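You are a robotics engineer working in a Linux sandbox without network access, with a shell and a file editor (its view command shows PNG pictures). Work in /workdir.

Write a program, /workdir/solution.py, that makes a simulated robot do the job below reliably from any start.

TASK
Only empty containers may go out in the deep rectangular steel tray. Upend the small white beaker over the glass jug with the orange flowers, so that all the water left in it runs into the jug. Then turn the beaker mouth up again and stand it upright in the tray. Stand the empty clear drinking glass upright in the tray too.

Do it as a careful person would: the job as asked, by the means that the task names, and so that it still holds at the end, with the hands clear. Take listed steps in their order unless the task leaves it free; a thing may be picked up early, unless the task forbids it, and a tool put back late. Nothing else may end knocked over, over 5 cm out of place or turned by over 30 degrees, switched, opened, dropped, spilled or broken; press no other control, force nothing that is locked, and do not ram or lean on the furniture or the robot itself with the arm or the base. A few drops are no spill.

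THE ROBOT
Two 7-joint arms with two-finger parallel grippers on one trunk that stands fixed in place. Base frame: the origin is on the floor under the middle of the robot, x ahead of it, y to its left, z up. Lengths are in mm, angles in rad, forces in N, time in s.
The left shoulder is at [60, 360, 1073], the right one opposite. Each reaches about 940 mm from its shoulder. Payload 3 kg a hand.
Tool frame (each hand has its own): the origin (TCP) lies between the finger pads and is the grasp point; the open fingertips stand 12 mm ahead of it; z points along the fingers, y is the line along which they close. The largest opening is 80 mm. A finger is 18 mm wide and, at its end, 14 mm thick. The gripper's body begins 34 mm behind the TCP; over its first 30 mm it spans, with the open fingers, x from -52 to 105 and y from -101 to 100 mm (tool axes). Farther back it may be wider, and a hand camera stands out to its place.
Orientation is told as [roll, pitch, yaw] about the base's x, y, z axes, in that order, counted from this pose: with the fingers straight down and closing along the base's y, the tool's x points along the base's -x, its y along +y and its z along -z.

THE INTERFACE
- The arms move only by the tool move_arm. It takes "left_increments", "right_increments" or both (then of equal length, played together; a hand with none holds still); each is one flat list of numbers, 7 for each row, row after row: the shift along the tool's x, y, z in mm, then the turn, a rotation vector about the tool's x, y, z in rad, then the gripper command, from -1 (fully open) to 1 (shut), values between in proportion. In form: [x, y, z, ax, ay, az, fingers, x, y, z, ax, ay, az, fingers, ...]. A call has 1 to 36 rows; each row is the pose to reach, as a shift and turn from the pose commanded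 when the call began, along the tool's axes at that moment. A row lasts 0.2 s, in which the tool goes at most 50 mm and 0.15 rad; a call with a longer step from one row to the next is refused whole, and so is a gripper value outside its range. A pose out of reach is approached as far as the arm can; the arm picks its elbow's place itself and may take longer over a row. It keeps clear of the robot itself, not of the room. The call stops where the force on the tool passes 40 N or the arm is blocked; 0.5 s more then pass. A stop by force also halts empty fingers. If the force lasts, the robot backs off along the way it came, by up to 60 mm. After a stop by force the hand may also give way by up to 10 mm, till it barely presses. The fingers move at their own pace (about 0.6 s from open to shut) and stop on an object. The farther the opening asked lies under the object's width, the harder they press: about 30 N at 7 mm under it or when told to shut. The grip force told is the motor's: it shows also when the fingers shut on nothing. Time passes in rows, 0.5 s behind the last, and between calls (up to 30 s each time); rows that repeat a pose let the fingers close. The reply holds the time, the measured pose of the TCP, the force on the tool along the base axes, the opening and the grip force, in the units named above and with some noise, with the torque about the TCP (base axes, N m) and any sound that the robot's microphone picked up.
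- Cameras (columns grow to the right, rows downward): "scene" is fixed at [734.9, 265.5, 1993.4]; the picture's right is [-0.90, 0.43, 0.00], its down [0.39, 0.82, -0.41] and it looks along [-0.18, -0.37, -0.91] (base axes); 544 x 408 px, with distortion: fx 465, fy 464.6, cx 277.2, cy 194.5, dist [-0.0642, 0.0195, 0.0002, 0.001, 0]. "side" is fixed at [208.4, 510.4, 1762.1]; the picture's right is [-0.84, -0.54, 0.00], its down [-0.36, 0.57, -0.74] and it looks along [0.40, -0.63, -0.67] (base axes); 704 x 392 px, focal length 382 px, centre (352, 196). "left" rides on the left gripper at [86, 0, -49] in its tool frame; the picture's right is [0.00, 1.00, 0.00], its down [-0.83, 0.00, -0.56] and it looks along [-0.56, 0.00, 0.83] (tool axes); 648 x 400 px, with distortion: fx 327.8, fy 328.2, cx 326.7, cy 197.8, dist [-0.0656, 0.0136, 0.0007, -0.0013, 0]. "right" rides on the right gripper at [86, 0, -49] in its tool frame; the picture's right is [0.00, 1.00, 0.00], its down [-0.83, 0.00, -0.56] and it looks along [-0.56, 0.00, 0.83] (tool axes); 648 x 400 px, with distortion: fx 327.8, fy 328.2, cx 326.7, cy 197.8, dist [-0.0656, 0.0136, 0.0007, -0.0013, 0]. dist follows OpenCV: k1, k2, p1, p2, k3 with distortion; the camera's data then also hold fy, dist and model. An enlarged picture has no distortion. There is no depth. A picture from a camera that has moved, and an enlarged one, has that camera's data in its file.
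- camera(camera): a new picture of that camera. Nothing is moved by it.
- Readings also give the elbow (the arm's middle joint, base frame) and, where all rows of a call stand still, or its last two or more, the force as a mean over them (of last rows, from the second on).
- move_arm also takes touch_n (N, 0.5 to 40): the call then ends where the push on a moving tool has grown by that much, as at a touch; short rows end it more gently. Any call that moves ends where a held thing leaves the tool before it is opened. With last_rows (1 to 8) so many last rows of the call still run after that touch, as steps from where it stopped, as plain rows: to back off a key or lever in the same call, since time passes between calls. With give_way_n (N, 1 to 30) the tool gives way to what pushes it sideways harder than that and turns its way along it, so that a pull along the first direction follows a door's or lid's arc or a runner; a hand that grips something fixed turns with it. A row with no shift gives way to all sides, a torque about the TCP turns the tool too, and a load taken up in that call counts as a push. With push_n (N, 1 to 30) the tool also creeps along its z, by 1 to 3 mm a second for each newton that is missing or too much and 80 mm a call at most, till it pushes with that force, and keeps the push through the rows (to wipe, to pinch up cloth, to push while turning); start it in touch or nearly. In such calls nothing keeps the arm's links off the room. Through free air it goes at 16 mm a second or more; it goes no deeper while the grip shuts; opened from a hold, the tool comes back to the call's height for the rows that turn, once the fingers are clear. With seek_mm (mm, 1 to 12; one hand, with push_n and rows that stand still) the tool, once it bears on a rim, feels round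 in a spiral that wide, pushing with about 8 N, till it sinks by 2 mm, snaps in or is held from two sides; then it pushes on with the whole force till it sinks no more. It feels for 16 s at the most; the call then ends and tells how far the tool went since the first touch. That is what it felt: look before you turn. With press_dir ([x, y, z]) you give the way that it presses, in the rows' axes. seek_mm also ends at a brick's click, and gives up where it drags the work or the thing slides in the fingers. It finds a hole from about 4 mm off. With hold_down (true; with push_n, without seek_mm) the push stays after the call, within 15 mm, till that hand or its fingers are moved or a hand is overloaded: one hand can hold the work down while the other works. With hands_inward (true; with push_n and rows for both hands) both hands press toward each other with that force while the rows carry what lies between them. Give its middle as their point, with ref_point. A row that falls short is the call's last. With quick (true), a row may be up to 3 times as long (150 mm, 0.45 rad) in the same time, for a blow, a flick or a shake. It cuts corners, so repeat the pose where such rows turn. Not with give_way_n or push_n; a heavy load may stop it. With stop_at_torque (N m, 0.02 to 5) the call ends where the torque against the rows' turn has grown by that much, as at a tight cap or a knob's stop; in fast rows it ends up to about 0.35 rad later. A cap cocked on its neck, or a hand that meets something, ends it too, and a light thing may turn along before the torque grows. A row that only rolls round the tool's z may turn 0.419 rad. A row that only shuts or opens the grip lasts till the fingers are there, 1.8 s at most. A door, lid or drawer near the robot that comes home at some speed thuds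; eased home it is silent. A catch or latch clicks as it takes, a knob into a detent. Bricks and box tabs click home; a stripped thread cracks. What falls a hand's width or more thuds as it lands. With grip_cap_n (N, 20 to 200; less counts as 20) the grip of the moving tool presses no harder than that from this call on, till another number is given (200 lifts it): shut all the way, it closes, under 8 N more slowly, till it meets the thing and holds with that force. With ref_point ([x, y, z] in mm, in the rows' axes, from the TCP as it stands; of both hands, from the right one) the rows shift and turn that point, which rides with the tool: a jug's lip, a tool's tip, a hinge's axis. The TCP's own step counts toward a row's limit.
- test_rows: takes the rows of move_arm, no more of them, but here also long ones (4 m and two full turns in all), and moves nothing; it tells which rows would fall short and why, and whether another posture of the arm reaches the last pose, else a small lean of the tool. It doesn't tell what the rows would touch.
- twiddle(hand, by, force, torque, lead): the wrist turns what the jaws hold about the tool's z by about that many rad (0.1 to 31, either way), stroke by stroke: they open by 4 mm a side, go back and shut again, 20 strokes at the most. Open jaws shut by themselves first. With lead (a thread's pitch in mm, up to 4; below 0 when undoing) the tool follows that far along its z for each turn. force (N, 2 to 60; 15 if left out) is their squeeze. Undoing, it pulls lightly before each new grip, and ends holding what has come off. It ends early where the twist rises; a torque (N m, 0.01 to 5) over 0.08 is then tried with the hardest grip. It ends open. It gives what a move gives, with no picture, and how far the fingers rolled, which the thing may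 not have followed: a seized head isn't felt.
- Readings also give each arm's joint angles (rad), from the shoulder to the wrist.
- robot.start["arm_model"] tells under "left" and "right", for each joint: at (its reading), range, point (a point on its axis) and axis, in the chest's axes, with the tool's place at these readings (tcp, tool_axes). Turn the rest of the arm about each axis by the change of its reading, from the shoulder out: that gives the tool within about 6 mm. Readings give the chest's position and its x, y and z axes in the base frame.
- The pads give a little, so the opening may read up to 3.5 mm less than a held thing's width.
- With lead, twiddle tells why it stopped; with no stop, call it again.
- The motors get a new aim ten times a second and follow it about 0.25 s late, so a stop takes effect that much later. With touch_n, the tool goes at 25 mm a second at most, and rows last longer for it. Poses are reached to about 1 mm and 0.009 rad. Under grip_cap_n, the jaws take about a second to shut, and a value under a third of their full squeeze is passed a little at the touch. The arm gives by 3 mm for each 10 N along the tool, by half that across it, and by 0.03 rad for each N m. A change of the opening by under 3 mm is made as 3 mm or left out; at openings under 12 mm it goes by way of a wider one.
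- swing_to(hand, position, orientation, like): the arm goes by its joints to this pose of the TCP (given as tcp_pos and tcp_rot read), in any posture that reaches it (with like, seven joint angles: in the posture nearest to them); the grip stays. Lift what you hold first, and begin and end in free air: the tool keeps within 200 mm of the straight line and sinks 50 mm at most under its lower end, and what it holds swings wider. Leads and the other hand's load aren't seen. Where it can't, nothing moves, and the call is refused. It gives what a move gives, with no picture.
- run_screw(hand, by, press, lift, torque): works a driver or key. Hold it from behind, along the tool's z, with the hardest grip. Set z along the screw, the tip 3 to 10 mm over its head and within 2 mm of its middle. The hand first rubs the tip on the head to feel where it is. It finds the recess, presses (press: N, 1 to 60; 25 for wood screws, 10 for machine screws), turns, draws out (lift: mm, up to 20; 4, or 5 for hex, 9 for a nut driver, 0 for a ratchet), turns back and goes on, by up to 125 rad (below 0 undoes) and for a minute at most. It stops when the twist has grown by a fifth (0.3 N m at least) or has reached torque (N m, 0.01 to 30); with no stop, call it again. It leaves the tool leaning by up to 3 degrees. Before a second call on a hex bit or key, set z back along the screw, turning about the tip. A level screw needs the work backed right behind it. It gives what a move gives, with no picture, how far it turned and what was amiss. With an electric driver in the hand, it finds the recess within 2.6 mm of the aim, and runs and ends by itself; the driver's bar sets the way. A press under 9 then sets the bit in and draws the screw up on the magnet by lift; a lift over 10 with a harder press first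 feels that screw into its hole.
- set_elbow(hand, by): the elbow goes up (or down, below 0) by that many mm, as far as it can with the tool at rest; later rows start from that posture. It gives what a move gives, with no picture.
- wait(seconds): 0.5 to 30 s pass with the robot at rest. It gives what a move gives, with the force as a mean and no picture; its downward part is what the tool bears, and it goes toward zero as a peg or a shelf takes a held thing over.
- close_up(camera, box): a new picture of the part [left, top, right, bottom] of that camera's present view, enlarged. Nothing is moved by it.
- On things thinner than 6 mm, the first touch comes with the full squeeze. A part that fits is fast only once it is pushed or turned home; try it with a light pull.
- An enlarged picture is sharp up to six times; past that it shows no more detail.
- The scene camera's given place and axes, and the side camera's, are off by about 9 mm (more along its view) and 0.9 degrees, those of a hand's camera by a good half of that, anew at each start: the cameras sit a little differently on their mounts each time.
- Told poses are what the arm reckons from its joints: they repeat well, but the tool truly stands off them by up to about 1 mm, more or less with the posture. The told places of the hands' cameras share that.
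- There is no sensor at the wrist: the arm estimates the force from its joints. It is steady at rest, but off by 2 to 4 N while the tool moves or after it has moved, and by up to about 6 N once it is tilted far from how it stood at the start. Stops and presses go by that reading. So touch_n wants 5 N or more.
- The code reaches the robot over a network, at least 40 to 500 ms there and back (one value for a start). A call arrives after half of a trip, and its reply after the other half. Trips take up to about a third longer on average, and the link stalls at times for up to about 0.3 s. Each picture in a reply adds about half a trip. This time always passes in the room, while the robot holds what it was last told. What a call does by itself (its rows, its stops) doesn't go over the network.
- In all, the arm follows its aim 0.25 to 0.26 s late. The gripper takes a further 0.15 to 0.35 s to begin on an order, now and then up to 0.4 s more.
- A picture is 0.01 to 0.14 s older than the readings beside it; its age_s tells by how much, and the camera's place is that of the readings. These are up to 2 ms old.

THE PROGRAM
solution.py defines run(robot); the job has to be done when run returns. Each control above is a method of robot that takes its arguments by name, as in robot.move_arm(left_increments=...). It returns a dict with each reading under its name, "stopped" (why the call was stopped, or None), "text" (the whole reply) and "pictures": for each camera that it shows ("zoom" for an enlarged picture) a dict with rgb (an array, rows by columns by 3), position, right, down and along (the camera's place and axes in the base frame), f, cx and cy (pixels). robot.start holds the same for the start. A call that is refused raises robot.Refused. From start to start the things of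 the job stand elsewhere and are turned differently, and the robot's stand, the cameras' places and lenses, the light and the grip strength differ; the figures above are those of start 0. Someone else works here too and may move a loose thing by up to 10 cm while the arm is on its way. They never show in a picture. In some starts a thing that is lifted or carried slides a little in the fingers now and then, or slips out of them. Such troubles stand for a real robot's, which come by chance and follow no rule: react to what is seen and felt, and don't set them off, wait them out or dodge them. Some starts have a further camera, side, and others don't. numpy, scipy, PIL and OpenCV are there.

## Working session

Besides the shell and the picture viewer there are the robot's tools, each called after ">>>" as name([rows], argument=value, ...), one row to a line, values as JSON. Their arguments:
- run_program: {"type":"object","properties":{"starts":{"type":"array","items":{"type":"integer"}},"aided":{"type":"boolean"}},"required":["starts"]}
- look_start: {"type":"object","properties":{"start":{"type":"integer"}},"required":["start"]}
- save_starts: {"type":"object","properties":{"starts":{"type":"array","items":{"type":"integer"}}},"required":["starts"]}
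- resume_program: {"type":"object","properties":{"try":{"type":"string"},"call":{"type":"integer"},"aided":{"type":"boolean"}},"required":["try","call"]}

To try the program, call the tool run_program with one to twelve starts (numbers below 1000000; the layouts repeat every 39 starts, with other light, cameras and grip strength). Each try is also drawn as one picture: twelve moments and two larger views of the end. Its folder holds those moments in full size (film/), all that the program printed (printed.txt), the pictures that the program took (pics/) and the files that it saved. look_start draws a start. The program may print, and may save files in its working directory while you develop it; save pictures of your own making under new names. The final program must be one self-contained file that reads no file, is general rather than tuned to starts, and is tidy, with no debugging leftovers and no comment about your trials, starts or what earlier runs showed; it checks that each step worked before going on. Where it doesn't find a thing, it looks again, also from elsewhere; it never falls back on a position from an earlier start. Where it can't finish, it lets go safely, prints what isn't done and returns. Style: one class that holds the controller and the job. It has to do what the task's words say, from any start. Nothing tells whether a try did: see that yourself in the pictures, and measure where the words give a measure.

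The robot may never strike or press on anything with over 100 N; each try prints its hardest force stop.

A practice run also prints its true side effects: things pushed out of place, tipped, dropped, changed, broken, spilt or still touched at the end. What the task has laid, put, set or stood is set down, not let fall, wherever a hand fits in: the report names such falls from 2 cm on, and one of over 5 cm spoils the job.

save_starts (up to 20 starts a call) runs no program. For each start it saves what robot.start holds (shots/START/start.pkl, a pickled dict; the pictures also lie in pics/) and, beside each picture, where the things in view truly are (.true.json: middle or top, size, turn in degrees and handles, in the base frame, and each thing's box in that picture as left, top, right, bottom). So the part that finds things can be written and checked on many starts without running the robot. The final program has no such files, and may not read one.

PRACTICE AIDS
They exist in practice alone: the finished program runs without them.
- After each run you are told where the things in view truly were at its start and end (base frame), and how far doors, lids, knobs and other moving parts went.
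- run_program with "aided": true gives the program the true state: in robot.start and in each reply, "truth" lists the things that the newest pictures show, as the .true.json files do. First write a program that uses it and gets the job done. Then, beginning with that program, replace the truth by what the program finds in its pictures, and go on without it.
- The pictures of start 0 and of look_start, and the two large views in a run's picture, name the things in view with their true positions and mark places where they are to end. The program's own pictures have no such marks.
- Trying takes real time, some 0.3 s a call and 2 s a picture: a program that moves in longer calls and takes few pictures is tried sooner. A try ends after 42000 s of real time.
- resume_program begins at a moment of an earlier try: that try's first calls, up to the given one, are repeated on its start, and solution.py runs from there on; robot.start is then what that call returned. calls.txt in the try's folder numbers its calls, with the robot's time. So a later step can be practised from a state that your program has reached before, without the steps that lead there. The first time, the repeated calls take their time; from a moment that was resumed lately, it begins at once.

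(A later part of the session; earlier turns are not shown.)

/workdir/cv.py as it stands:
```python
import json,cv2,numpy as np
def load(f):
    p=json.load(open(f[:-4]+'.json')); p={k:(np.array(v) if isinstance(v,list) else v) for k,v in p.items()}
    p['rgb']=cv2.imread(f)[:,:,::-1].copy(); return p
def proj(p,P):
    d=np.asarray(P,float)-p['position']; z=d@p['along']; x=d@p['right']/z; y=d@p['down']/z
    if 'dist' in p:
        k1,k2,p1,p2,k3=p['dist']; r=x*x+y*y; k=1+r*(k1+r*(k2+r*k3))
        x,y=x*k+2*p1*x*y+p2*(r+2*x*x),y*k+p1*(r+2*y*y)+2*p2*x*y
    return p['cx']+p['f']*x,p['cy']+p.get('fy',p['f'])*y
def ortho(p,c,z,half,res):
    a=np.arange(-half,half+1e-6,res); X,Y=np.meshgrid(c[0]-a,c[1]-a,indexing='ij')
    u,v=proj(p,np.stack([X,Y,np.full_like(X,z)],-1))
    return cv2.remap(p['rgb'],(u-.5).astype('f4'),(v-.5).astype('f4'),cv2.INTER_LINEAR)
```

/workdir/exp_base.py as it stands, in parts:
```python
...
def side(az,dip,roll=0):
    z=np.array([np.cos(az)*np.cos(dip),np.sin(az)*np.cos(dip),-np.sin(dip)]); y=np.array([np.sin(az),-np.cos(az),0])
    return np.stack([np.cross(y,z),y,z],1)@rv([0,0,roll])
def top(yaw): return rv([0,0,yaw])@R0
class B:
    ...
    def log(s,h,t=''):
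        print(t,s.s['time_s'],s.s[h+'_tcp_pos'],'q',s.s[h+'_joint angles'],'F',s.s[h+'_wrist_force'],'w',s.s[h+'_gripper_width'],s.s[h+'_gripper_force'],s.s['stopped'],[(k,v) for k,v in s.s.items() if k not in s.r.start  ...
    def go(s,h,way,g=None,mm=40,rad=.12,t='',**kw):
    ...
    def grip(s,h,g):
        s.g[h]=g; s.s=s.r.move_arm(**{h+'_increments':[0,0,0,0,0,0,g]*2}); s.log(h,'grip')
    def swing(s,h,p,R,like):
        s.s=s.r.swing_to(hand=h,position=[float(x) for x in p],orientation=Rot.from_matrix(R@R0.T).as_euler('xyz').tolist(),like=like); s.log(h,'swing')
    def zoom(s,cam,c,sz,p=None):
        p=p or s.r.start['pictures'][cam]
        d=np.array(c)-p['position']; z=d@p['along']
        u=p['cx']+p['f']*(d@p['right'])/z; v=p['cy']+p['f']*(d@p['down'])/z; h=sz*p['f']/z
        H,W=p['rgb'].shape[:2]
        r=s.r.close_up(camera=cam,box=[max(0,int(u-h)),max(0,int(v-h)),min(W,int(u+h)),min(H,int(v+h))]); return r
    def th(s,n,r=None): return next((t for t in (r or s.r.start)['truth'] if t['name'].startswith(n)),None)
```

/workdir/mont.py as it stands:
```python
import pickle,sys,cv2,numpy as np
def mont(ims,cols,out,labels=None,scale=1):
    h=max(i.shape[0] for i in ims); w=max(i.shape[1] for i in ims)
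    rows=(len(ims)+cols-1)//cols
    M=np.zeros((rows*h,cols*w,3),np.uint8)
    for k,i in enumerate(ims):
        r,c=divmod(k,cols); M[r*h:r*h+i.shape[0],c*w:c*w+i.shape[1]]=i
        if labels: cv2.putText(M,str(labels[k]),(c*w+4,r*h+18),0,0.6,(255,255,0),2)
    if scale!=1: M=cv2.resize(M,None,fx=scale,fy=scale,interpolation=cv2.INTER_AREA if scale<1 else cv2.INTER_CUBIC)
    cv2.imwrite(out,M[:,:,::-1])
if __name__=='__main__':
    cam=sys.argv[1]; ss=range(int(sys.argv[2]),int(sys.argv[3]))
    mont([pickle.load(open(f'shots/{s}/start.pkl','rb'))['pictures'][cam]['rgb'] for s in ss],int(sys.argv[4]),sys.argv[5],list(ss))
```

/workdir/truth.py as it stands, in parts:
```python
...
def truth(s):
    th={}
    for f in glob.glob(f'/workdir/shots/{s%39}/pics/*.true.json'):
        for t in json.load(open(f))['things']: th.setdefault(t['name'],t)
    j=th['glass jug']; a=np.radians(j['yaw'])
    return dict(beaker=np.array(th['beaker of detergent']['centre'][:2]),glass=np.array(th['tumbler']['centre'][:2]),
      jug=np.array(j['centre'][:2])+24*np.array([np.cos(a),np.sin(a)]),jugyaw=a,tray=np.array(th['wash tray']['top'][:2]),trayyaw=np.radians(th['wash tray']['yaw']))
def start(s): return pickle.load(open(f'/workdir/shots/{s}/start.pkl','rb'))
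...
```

>>> run_program(starts=[0], aided=true)

```text
start 0: the program ran to its end; ended at 64 s after 46 calls; force stops 0; side effects: none; picture: runs/004_start0/film.png
truly, at the start (base frame, mm): beaker of detergent middle [513.0, -121.0, 978.0], turned 5.0 degrees; glass jug middle [858.0, 60.0, 1023.0], turned -93.0 degrees; wash tray top [530.0, 121.0, 944.0], turned -179.0 degrees; tumbler middle [723.0, 78.0, 986.0], turned 164.0 degrees
truly, at the end (base frame, mm): beaker of detergent middle [518.0, -122.0, 978.0], turned 11.0 degrees; glass jug middle [858.0, 60.0, 1023.0], turned -93.0 degrees; wash tray top [530.0, 121.0, 944.0], turned -179.0 degrees; tumbler middle [723.0, 78.0, 986.0], turned 164.0 degrees; steel wash tray middle [530.0, 121.0, 977.0], turned -179.0 degrees; empty clutch basket middle [790.0, -165.0, 966.0], turned -90.0 degrees; cork-lined clutch plate middle [780.0, -290.0, 942.0], turned -60.0 degrees
truly, parts that move: degreaser spray trigger turns from 0 (shut) to 20 (open) degrees: -0 at the start, -0 to -0 on the way, -0 at the end
 26.9 None []
{'name': 'beaker of detergent', 'centre': [883.0, 8.0, 1228.0], 'size': [58.0, 57.0, 75.0], 'yaw': 38.0, 'tilt': 62, 'foot_top_z': [1176.0, 1280.0]}
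80 35.1 [875.7, 15.2, 1230.9] q [0.508, 0.805, -0.099, 0.906, 1.679, 0.316, 0.093] F [0.9, 2.0, -2.9] w 53.6 26.8 None []
{'name': 'beaker of detergent', 'centre': [880.0, 11.0, 1231.0], 'size': [58.0, 57.0, 75.0], 'yaw': 52.0, 'tilt': 82, 'foot_top_z': [1188.0, 1275.0]}
100 37.4 [872.5, 19.5, 1229.1] q [0.496, 0.798, -0.063, 0.913, 1.787, 0.307, -0.38] F [0.2, 1.8, -4.8] w 53.6 26.8 None []
{'name': 'beaker of detergent', 'centre': [877.0, 16.0, 1231.0], 'size': [58.0, 57.0, 75.0], 'yaw': 64.0, 'tilt': 102, 'foot_top_z': [1186.0, 1276.0]}
120 39.6 [870.2, 21.3, 1230.0] q [0.494, 0.791, -0.056, 0.918, 1.871, 0.314, -0.812] F [2.4, 2.3, -4.0] w 53.6 26.8 None []
{'name': 'beaker of detergent', 'centre': [874.0, 18.0, 1234.0], 'size': [58.0, 57.0, 75.0], 'yaw': 72.0, 'tilt': 121, 'foot_top_z': [1183.0, 1285.0]}
140 41.8 [866.9, 25.6, 1230.1] q [0.503, 0.785, -0.063, 0.923, 1.965, 0.314, -1.246] F [1.1, 1.4, -4.2] w 53.6 26.1 None []
{'name': 'beaker of detergent', 'centre': [870.0, 24.0, 1235.0], 'size': [58.0, 57.0, 75.0], 'yaw': 77.0, 'tilt': 140, 'foot_top_z': [1185.0, 1286.0]}
160 43.8 [862.0, 30.3, 1230.6] q [0.522, 0.771, -0.087, 0.944, 2.047, 0.328, -1.658] F [0.9, 1.7, -3.9] w 53.6 27.3 None []
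{'name': 'beaker of detergent', 'centre': [863.0, 30.0, 1236.0], 'size': [58.0, 57.0, 75.0], 'yaw': 79.0, 'tilt': 158, 'foot_top_z': [1189.0, 1282.0]}
180 45.9 [857.1, 35.6, 1229.1] q [0.581, 0.761, -0.183, 0.972, 2.135, 0.36, -2.032] F [-0.6, 2.2, -3.5] w 53.6 26.7 None []
{'name': 'beaker of detergent', 'centre': [857.0, 36.0, 1235.0], 'size': [58.0, 57.0, 75.0], 'yaw': 76.0, 'tilt': 166, 'foot_top_z': [1189.0, 1280.0]}
 53.7 [856.6, 35.8, 1230.2] q [0.501, 0.754, 0.002, 0.988, 1.415, 0.244, 1.672] F [-0.4, 1.6, -4.3] w 53.6 26.5 None []
 57.7 [512.8, -120.5, 1001.0] q [0.246, -0.122, 0.162, 2.67, 2.674, 0.833, 0.278] F [0.4, 1.7, -0.2] w 53.6 26.8 None []
 59.4 [512.9, -120.2, 987.7] q [0.243, -0.086, 0.161, 2.67, 2.684, 0.864, 0.253] F [-1.5, 2.8, -2.5] w 53.6 26.6 None []
grip 61.2 [513.0, -120.2, 987.7] q [0.243, -0.086, 0.161, 2.67, 2.684, 0.864, 0.253] F [-1.3, 3.0, -2.4] w 79.6 0.1 None [('left_mean force', [1.52, 0.97, -1.49]), ('right_mean force', [-1.26, 3.03, -2.37])]
 63.6 [469.5, -163.0, 1192.0] q [0.408, -0.674, 0.054, 2.67, 2.196, 0.375, 0.888] F [-1.2, 3.4, -2.4] w 79.6 0.0 None []
```

```bash
cd /workdir && head -c 3800 runs/004_start0/printed.txt; cat > pm.py <<'E'
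import glob,cv2,sys
from mont import mont
d=glob.glob(f'runs/{int(sys.argv[1]):03d}_*')[0]
fs=sorted(glob.glob(d+'/pics/'+(sys.argv[2] if len(sys.argv)>2 else '*')+'.png'))
if len(sys.argv)>3: fs=eval('fs['+sys.argv[3]+']')
mont([cv2.imread(f)[:,:,::-1] for f in fs],3 if len(fs)<=15 else 4,'v/a.png',[f.split('/')[-1] for f in fs],1 if len(fs)<=15 else .72)
E
python3 pm.py 4 '*' 4:
```

```text
swing 3.8 [469.7, -161.9, 1191.3] q [0.565, -0.667, -0.079, 2.648, 2.241, 0.298, 0.782] F [0.5, 4.5, -3.6] w 80.0 0.1 None []
 7.3 [469.6, -162.2, 1013.1] q [0.387, -0.323, -0.045, 2.838, 2.583, 0.808, 0.307] F [1.5, 3.4, -3.6] w 80.0 0.0 None []
 10.0 [512.9, -120.2, 991.4] q [0.408, -0.094, -0.007, 2.669, 2.683, 0.848, 0.243] F [-0.2, 1.1, -1.6] w 80.0 0.1 None []
grip 12.2 [512.9, -120.5, 991.6] q [0.408, -0.096, -0.007, 2.67, 2.681, 0.848, 0.243] F [-0.1, 0.9, -1.4] w 54.7 29.6 None [('left_mean force', [-0.24, -1.32, 0.1]), ('right_mean force', [-0.06, 1.06, -1.45])]
{'name': 'beaker of detergent', 'centre': [513.0, -121.0, 978.0], 'size': [58.0, 57.0, 75.0], 'yaw': 5.0, 'tilt': 0, 'foot_top_z': [940.0, 1015.0]}
 15.6 [513.4, -121.1, 1092.1] q [0.433, -0.325, 0.01, 2.606, 2.571, 0.581, 0.431] F [-1.5, 4.5, -5.8] w 54.1 28.4 None []
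 17.8 [513.5, -121.0, 1231.9] q [0.597, -0.494, -0.056, 2.426, 2.22, 0.243, 0.846] F [-0.8, 3.3, -4.3] w 54.1 28.2 None []
 19.2 [573.6, -97.9, 1232.0] q [0.572, -0.291, -0.063, 2.248, 2.208, 0.286, 0.845] F [-1.9, 2.7, -3.8] w 54.1 28.0 None []
 20.6 [634.6, -76.2, 1231.5] q [0.56, -0.098, -0.073, 2.058, 2.159, 0.309, 0.897] F [-2.2, 3.0, -4.6] w 54.1 27.8 None []
 22.1 [694.3, -52.1, 1231.5] q [0.548, 0.091, -0.073, 1.845, 2.094, 0.318, 0.97] F [-0.5, 1.6, -4.2] w 54.1 28.0 None []
 23.4 [754.5, -30.4, 1231.0] q [0.532, 0.288, -0.07, 1.604, 1.969, 0.302, 1.121] F [-0.2, 2.8, -4.7] w 54.1 28.3 None []
 25.2 [815.7, -6.8, 1228.8] q [0.524, 0.511, -0.077, 1.321, 1.765, 0.305, 1.347] F [-0.9, 2.1, -4.8] w 54.1 27.6 None []
 26.6 [874.8, 15.4, 1232.6] q [0.534, 0.799, -0.155, 0.922, 1.494, 0.344, 1.705] F [-0.2, 0.8, -3.0] w 53.8 26.7 None []
20 28.7 [880.5, 11.1, 1228.3] q [0.524, 0.819, -0.147, 0.897, 1.473, 0.335, 1.368] F [0.3, 2.4, -2.9] w 53.8 27.3 None []
{'name': 'beaker of detergent', 'centre': [882.0, 8.0, 1222.0], 'size': [58.0, 57.0, 75.0], 'yaw': 14.0, 'tilt': 21, 'foot_top_z': [1173.0, 1271.0]}
40 30.9 [882.1, 9.0, 1230.0] q [0.497, 0.822, -0.106, 0.887, 1.503, 0.337, 0.967] F [-0.1, 2.2, -3.4] w 53.8 26.6 None []
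{'name': 'beaker of detergent', 'centre': [885.0, 6.0, 1227.0], 'size': [58.0, 57.0, 75.0], 'yaw': 27.0, 'tilt': 42, 'foot_top_z': [1172.0, 1281.0]}
60 32.9 [879.2, 12.5, 1229.6] q [0.518, 0.815, -0.133, 0.897, 1.618, 0.333, 0.527] F [0.8, 3.1, -3.1] w 53.8 26.9 None []
{'name': 'beaker of detergent', 'centre': [883.0, 8.0, 1228.0], 'size': [58.0, 57.0, 75.0], 'yaw': 38.0, 'tilt': 62, 'foot_top_z': [1176.0, 1280.0]}
80 35.1 [875.7, 15.2, 1230.9] q [0.508, 0.805, -0.099, 0.906, 1.679, 0.316, 0.093] F [0.9, 2.0, -2.9] w 53.6 26.8 None []
{'name': 'beaker of detergent', 'centre': [880.0, 11.0, 1231.0], 'size': [58.0, 57.0, 75.0], 'yaw': 52.0, 'tilt': 82, 'foot_top_z': [1188.0, 1275.0]}
100 37.4 [872.5, 19.5, 1229.1] q [0.496, 0.798, -0.063, 0.913, 1.787, 0.307, -0.38] F [0.2, 1.8, -4.8] w 53.6 26.8 None []
{'name': 'beaker of detergent', 'centre': [877.0, 16.0, 1231.0], 'size': [58.0, 57.0, 75.0], 'yaw': 64.0, 'tilt': 102, 'foot_top_z': [1186.0, 1276.0]}
120 39.6 [870.2, 21.3, 1230.0] q [0.494, 0.791, -0.056, 0.918, 1.871, 0.314, -0.812] F [2.4, 2.3, -4.0] w 53.6 26.8 None []
{'name': 'beaker of detergent', 'centre': [874.0, 18.0, 1234.0], 'size': [58.0, 57.0, 75.0], 'yaw': 72.0, 'tilt': 121, 'foot_top_z': [1183.0, 1285.0]}
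140 41.8 [866.9, 25.6, 1230.1] q [0.503, 0.785, -0.063, 0.923, 1.965, 0.314, -1.246] F [1.1, 1.4, -4.2] w 53.6 26.1 None []
{'name': 'beaker of detergent', 'centre': [870.0, 24.0, 1235.0], 'size': [58.0, 57.0, 75.0], 'yaw': 77.0, 'tilt': 140, 'foot_top_z': [1185.0, 1286.0]}
160 43.8 [862.0, 30.3, 1230.6] q [0.522, 0.771, -0.087, 0.944, 2.047, 0.328, -1.658] F [0.9, 1.7, -3.9] w 53.6 27.3 None []
{'name': 'beaker of detergent', 'centre': [863.0, 30.0, 1236.0], '
```

View /workdir/v/a.png

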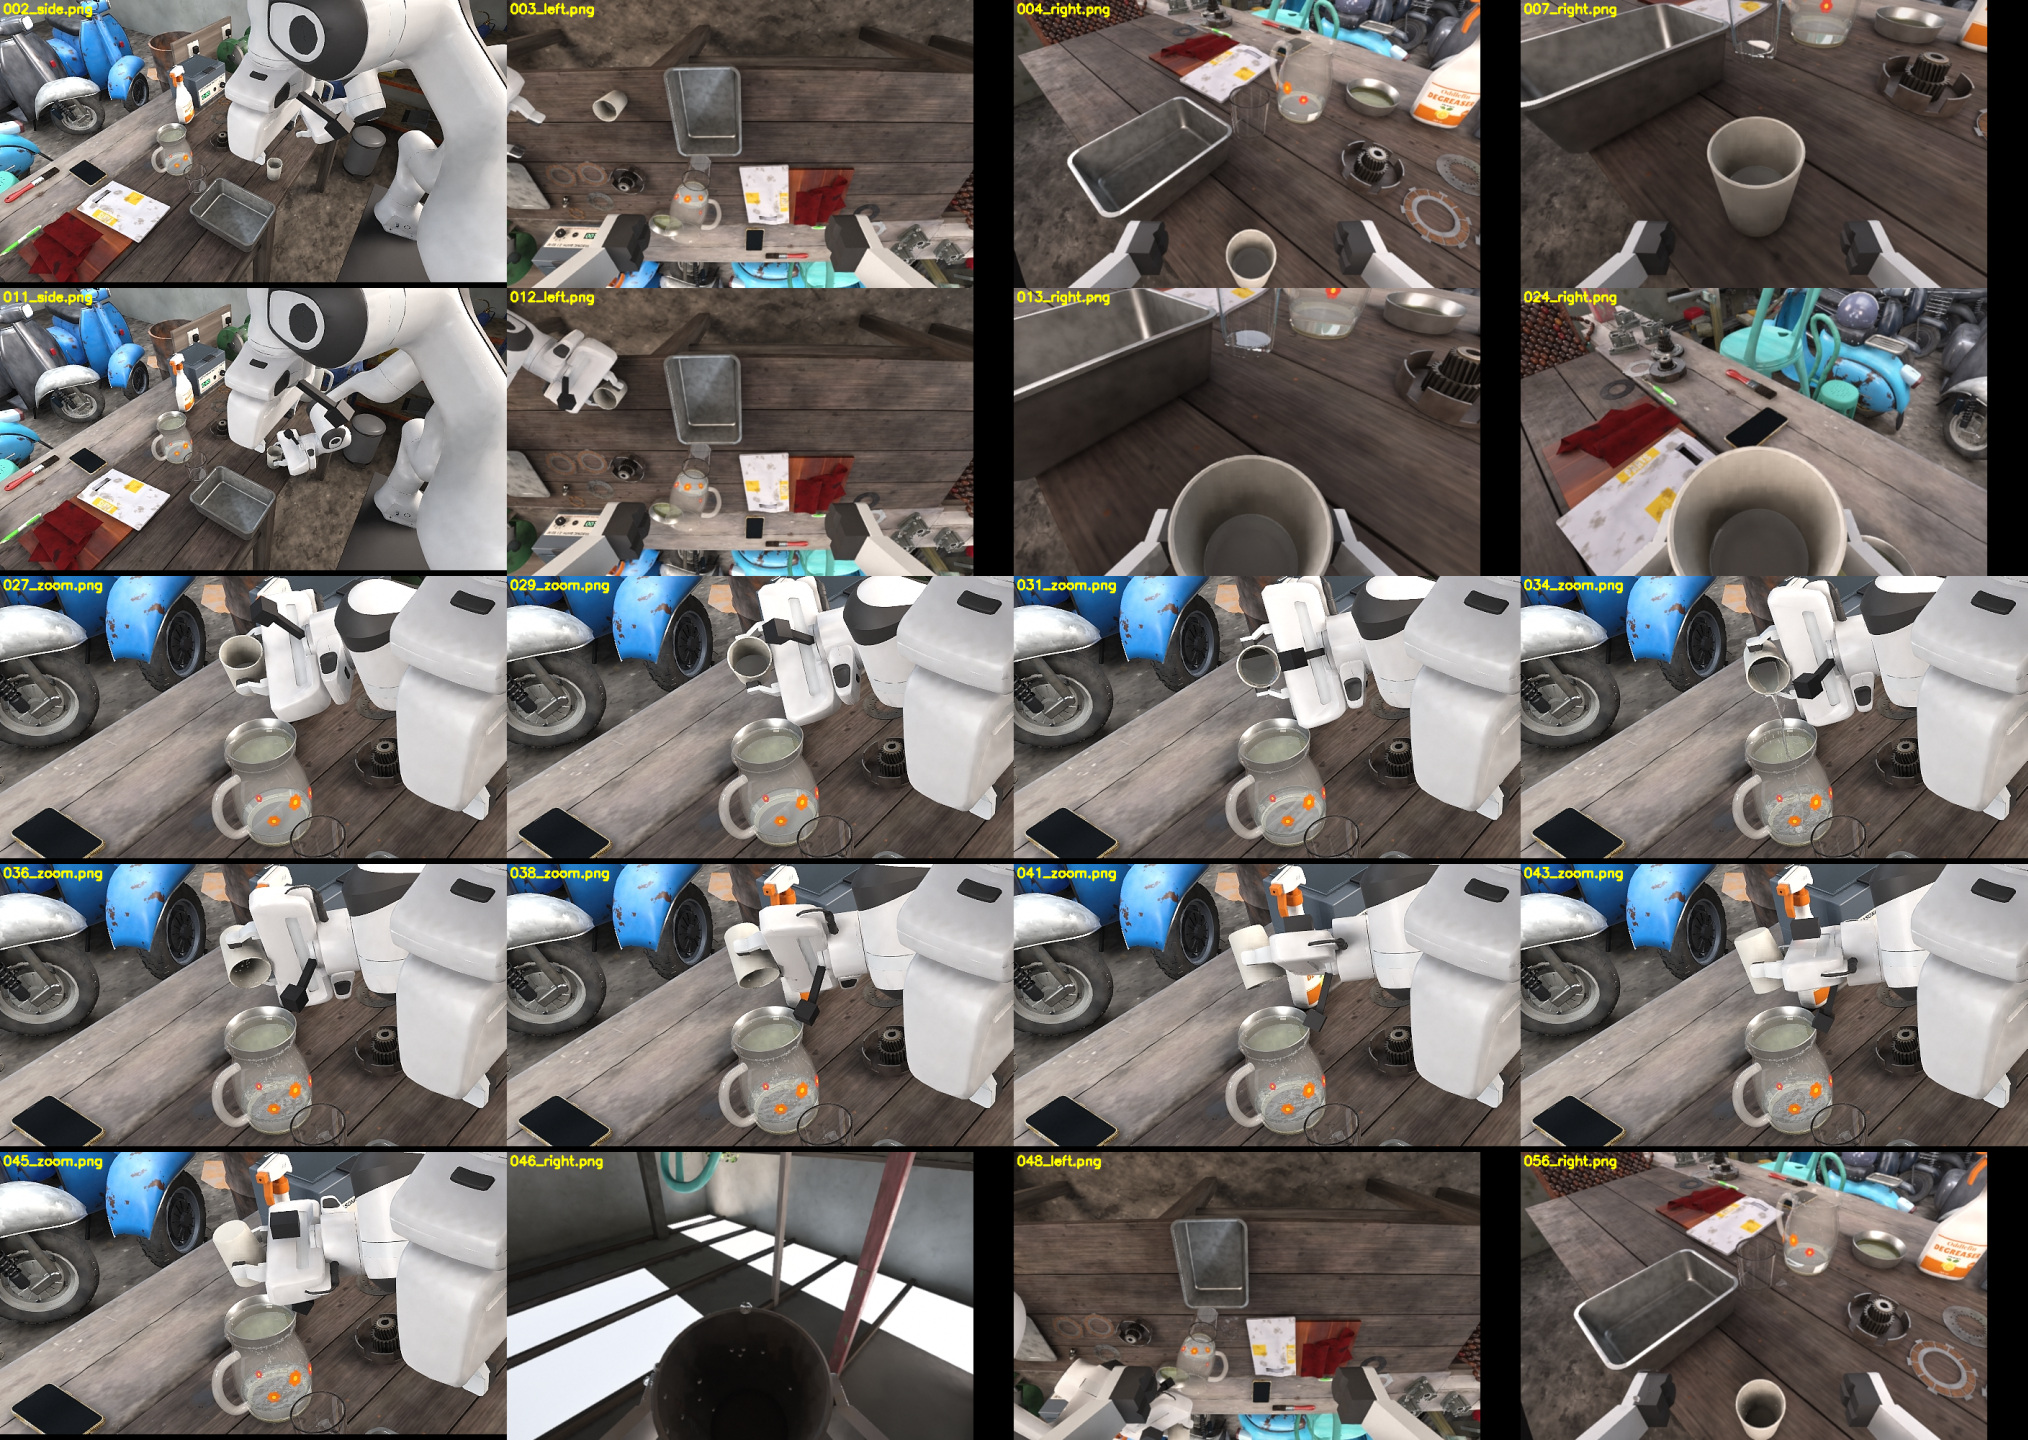

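```bash
cd /workdir && cat > p1.py <<'E'
from cv import *; from truth import *; from mont import mont
from scipy import ndimage as ni
import sys,time
def warp(p,img,X,Y,z):
    u,v=proj(p,np.stack([X,Y,np.full_like(X,z)],-1)); H,W=img.shape[:2]
    ok=(u>2)&(u<W-2)&(v>2)&(v<H-2)
    return cv2.remap(img,(u-.5).astype('f4'),(v-.5).astype('f4'),cv2.INTER_CUBIC,borderMode=cv2.BORDER_REPLICATE),ok
def field(g,ok,eps):
    gx=cv2.Scharr(g,-1,0,1)/32; gy=cv2.Scharr(g,-1,1,0)/32
    b=lambda a:cv2.GaussianBlur(a,(0,0),.7)
    n=b(gx*gx+gy*gy)+eps**2
    return b(gx*gx-gy*gy)/n*ok,b(2*gx*gy)/n*ok
def kernel(r,half,yaw,res,w):
    n=int((r+np.hypot(*half)+3*w)/res)+1; a=np.arange(-n,n+1)*res; Z=(a[:,None]+1j*a[None])*np.exp(-1j*yaw)
    D=Z-(np.clip(Z.real,-half[0],half[0])+1j*np.clip(Z.imag,-half[1],half[1]))
    W=np.exp(-.5*((abs(D)-r)/w)**2); W/=W.sum(); K=W*np.exp(2j*(np.angle(D)+yaw))
    return K.real.astype('f4'),K.imag.astype('f4')
def score(F,K): return cv2.filter2D(F[0],-1,K[0])+cv2.filter2D(F[1],-1,K[1])
if __name__=='__main__':
  res=2.; xs=np.arange(230,1080,res); ys=np.arange(-620,620,res); X,Y=np.meshgrid(xs,ys,indexing='ij')
  for name,r,z in (('beaker',28,1015),('glass',39,1032),('jug',51,1106)):
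    print(name)
    for s in range(40):
        d=start(s)['pictures']; t=truth(s)[name]; tot=0; tot2=0; o=[]
        near=np.hypot(X-t[0],Y-t[1])
        for c in ('left','right','scene','side'):
            p=d[c]; g=np.log(p['rgb'].astype('f4').mean(2)+20)
            S=score(field(*warp(p,g,X,Y,z),.015),kernel(r,(0,0),0,res,1.2))
            o.append('%.2f/%.2f'%(S[near<32].max(),S[near>45].max()))
            k=13 if c in('left','right') else 27
            D=cv2.dilate(S,cv2.getStructuringElement(cv2.MORPH_ELLIPSE,(k,k)))
            tot=tot+D
            if c!='side': tot2=tot
        m=tot2[near<30].max()-tot2[near>60].max()
        if m<.45: print(s,*o,'| %.2f %.2f | %.2f %.2f'%(tot[near<30].max(),tot[near>60].max(),tot2[near<30].max(),tot2[near>60].max()))
E
time python3 p1.py
```

```text
beaker
2 0.21/0.68 0.95/0.91 0.90/0.90 0.92/0.77 | 2.88 1.82 | 1.96 1.57
5 0.33/0.96 0.97/0.94 0.89/0.96 0.95/0.83 | 3.10 2.76 | 2.15 2.61
13 0.95/0.89 0.95/0.94 0.95/0.94 0.84/0.96 | 3.68 2.80 | 2.84 2.61
16 0.00/0.91 0.97/0.97 0.93/0.95 0.95/0.58 | 2.85 2.25 | 1.90 2.07
22 0.00/0.80 0.94/0.84 0.85/0.97 0.91/0.69 | 2.70 2.01 | 1.78 1.85
25 0.61/0.93 0.96/0.96 0.91/0.93 0.91/0.57 | 3.38 2.67 | 2.47 2.50
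27 0.41/0.77 0.48/0.94 0.81/0.95 0.72/0.91 | 2.41 2.15 | 1.70 1.98
35 0.00/0.93 0.97/0.96 0.94/0.96 0.91/0.94 | 2.82 2.09 | 1.91 1.54
glass
1 0.74/0.56 0.69/0.69 0.61/0.72 0.61/0.71 | 2.65 2.07 | 2.04 1.67
3 0.66/0.66 0.43/0.83 0.71/0.77 0.82/0.73 | 2.63 2.18 | 1.81 1.72
4 0.48/0.65 0.70/0.73 0.76/0.81 0.79/0.76 | 2.73 1.95 | 1.94 1.65
5 0.76/0.79 0.00/0.92 0.73/0.67 0.55/0.71 | 2.03 1.86 | 1.48 1.55
7 0.68/0.71 0.00/0.85 0.77/0.80 0.82/0.68 | 2.27 2.05 | 1.45 1.68
10 0.63/0.56 0.73/0.72 0.74/0.69 0.64/0.64 | 2.74 1.95 | 2.10 1.78
11 0.62/0.90 0.60/0.86 0.79/0.87 0.62/0.72 | 2.64 2.08 | 2.02 1.68
12 0.46/0.55 0.72/0.92 0.60/0.80 0.83/0.60 | 2.60 1.96 | 1.78 1.55
15 0.80/0.57 0.19/0.79 0.83/0.84 0.79/0.62 | 2.62 1.80 | 1.83 1.42
16 0.74/0.77 0.75/0.76 0.67/0.86 0.66/0.81 | 2.82 2.03 | 2.16 1.86
18 0.66/0.73 0.00/0.78 0.71/0.85 0.72/0.75 | 2.08 2.16 | 1.37 1.60
20 0.75/0.73 0.65/0.73 0.63/0.80 0.71/0.65 | 2.73 1.98 | 2.02 1.66
21 0.61/0.74 0.80/0.86 0.72/0.87 0.46/0.70 | 2.59 2.06 | 2.13 1.81
22 0.75/0.70 0.00/0.72 0.72/0.75 0.58/0.58 | 2.05 1.75 | 1.47 1.31
25 0.71/0.58 0.00/0.79 0.83/0.59 0.50/0.74 | 2.04 1.71 | 1.55 1.54
27 0.76/0.80 0.00/0.80 0.61/0.67 0.52/0.57 | 1.89 1.89 | 1.37 1.57
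29 0.67/0.58 0.01/0.69 0.87/0.72 0.56/0.76 | 2.09 1.86 | 1.54 1.35
30 0.69/0.58 0.00/0.79 0.74/0.77 0.39/0.71 | 1.82 2.04 | 1.43 1.59
32 0.74/0.71 0.65/0.75 0.63/0.77 0.79/0.56 | 2.82 1.99 | 2.03 1.67
35 0.68/0.76 0.49/0.90 0.57/0.74 0.77/0.65 | 2.52 1.96 | 1.74 1.63
36 0.28/0.70 0.00/0.81 0.78/0.75 0.73/0.66 | 1.79 1.87 | 1.06 1.68
38 0.69/0.68 0.46/0.95 0.77/0.70 0.67/0.70 | 2.59 1.93 | 1.92 1.56
jug
0 0.41/0.58 0.41/0.54 0.88/0.93 0.70/0.54 | 2.39 1.73 | 1.70 1.50
1 0.46/0.68 0.31/0.69 0.77/0.88 0.57/0.84 | 2.11 1.64 | 1.54 1.36
2 0.23/0.49 0.41/0.61 0.78/0.95 0.55/0.53 | 1.96 1.76 | 1.41 1.47
3 0.33/0.74 0.27/0.55 0.55/0.92 0.86/0.87 | 1.86 1.69 | 1.00 1.29
4 0.34/0.59 0.54/0.61 0.76/0.93 0.79/0.89 | 2.42 1.52 | 1.64 1.40
5 0.30/0.67 0.36/0.57 0.64/0.87 0.46/0.51 | 1.65 1.77 | 1.19 1.38
6 0.25/0.55 0.60/0.59 0.70/0.62 0.83/0.76 | 2.34 1.72 | 1.51 1.30
8 0.24/0.52 0.33/0.58 0.78/0.64 0.77/0.88 | 2.07 1.77 | 1.30 1.33
9 0.28/0.55 0.46/0.65 0.82/0.93 0.44/0.66 | 2.01 1.62 | 1.57 1.34
10 0.32/0.52 0.54/0.59 0.62/0.89 0.62/0.47 | 2.10 1.73 | 1.48 1.33
11 0.37/0.61 0.34/0.54 0.89/0.93 0.42/0.85 | 2.02 1.55 | 1.60 1.28
12 0.21/0.56 0.43/0.65 0.76/0.85 0.52/0.65 | 1.87 1.50 | 1.35 1.20
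13 0.26/0.75 0.15/0.52 0.55/0.83 0.72/0.59 | 1.72 1.55 | 1.00 1.16
14 0.43/0.66 0.39/0.61 0.56/0.92 0.73/0.85 | 2.07 1.74 | 1.35 1.46
15 0.30/0.54 0.36/0.59 0.81/0.67 0.80/0.59 | 2.22 1.39 | 1.42 1.19
16 0.34/0.55 0.45/0.67 0.76/0.92 0.45/0.53 | 1.98 1.63 | 1.53 1.35
17 0.46/0.70 0.36/0.68 0.64/0.91 0.44/0.66 | 1.89 1.67 | 1.45 1.32
18 0.48/0.55 0.48/0.55 0.83/0.93 0.76/0.68 | 2.51 1.64 | 1.75 1.37
19 0.28/0.61 0.36/0.57 0.71/0.90 0.36/0.88 | 1.71 1.81 | 1.35 1.38
20 0.44/0.64 0.22/0.65 0.72/0.93 0.65/0.91 | 2.02 1.67 | 1.37 1.28
21 0.16/0.60 0.46/0.57 0.88/0.92 0.28/0.92 | 1.78 1.77 | 1.51 1.41
22 0.47/0.64 0.38/0.53 0.67/0.94 0.58/0.65 | 1.86 1.64 | 1.28 1.29
23 0.27/0.53 0.37/0.58 0.83/0.59 0.59/0.57 | 2.06 1.45 | 1.47 1.20
26 0.36/0.51 0.27/0.58 0.76/0.93 0.73/0.89 | 2.13 1.68 | 1.40 1.40
27 0.40/0.60 0.34/0.55 0.69/0.87 0.77/0.86 | 2.06 1.54 | 1.29 1.30
28 0.27/0.53 0.34/0.64 0.84/0.65 0.78/0.89 | 2.23 1.52 | 1.45 1.23
29 0.42/0.49 0.63/0.54 0.72/0.93 0.39/0.78 | 2.16 1.92 | 1.77 1.39
30 0.17/0.53 0.41/0.53 0.79/0.91 0.37/0.57 | 1.71 1.71 | 1.37 1.28
31 0.22/0.54 0.39/0.68 0.74/0.91 0.32/0.73 | 1.66 1.57 | 1.35 1.33
32 0.27/0.77 0.33/0.55 0.74/0.89 0.87/0.76 | 2.21 1.89 | 1.34 1.33
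33 0.32/0.65 0.46/0.57 0.79/0.88 0.79/0.52 | 2.36 1.82 | 1.57 1.55
34 0.26/0.52 0.51/0.59 0.76/0.91 0.78/0.83 | 2.30 1.57 | 1.52 1.20
35 0.34/0.55 0.20/0.61 0.78/0.90 0.81/0.80 | 2.14 1.57 | 1.36 1.42
37 0.34/0.60 0.32/0.60 0.70/0.84 0.71/0.79 | 2.07 1.49 | 1.36 1.22
38 0.36/0.50 0.38/0.52 0.79/0.88 0.67/0.55 | 2.19 1.59 | 1.52 1.28
39 0.35/0.59 0.56/0.59 0.63/0.88 0.26/0.78 | 1.80 1.54 | 1.54 1.26
real	0m18.922s
user	0m17.731s
sys	0m2.056s
```

```bash
cd /workdir && cat exp_base.py > solution.py; cat >> solution.py <<'E'
def run(robot):
    b=B(robot); up=np.array([0,0,1.])
    def show(r,t=''): print(t,[(x['name'][:6],x.get('centre',x.get('top')),x.get('tilt')) for x in r['truth']])
    Bk=np.array(b.th('beaker')['centre']); Bk[2]=1015
    G=np.array(b.th('tumbler')['centre']); G[2]=1032
    T=np.array(b.th('wash tray')['top']); T[2]=1015; ty=np.radians(b.th('wash tray')['yaw'])
    j=b.th('glass jug'); a=np.radians(j['yaw']); J=np.array(j['centre'])+24*np.array([np.cos(a),np.sin(a),0]); J[2]=1106
    for h,sg in (('left',1),('right',-1)):
        b.go(h,[((300,330*sg,1430),top(-.2*sg))])
        p=robot.camera(camera=h)['pictures'][h]
        for c,z in ((Bk,60) if sg<0 else (G,70),(T,170),(J,85)): b.zoom(h,c,z,p)
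    for c in ('scene','side'):
        robot.camera(camera=c)
        for x,z in ((Bk,60),(G,70),(T,170),(J,85)): b.zoom(c,x,z)
    for h,sg in (('left',1),('right',-1)):
        b.swing(h,(700,150*sg,1420),side(-.3*sg,.75),[.3,.1,0,1.5,0,.7,-3.1])
        r=robot.camera(camera=h); p=r['pictures'][h]; b.zoom(h,J,85,p); show(r)
        b.swing(h,(300,330*sg,1430),top(-.2*sg),[0,-.6,0,1.7,0,2,0])
    for h,n,S in (('left','tumbler',np.array([60,360,0])),('right','beaker',np.array([60,-360,0]))):
        for k in (160,50,50):
            r=robot.camera(camera=h); t=b.th(n,r) or t; show(r,'near')
            P=np.array(t['centre']); P[2]=t['foot_top_z'][1]-18
            R=top(np.arctan2(*(P-S)[1::-1])); off=R[:,1]*(37.5 if h=='left' else 0)
            b.go(h,[(P+off+k*up,R)],g=0 if h=='left' else -1)
        b.go(h,[(P+off,R)],mm=12); b.grip(h,1); show(robot.camera(camera=h),'shut')
        for k in (20,60,100):
            b.go(h,[(P+off+k*up,R)],mm=20); show(b.s,'lift')
        if h=='left':
            D=T+45*np.array([np.cos(ty),np.sin(ty),0])*np.sign(np.array([np.cos(ty),np.sin(ty),0])@(S-T)); D[2]=P[2]+4
        else:
            D=P; b.go(h,[(P+[80,50,100],R)],mm=25); show(b.s)
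        R=top(np.arctan2(*(D-S)[1::-1])); off=R[:,1]*(37.5 if h=='left' else 0)
        b.go(h,[(D+off+96*up,R)],mm=25); show(robot.camera(camera=h),'over')
        b.go(h,[(D+off+15*up,R)],mm=15)
        b.go(h,[(D+off-10*up,R)],mm=2,touch_n=6); show(b.s,'down')
        b.grip(h,.4 if h=='left' else -.8)
        b.go(h,[(D+off+150*up,R)],mm=25); show(robot.camera(camera=h),'end')
        b.go(h,[((300,S[1],1400),top(0))])
E
```

```text
(no output)
```

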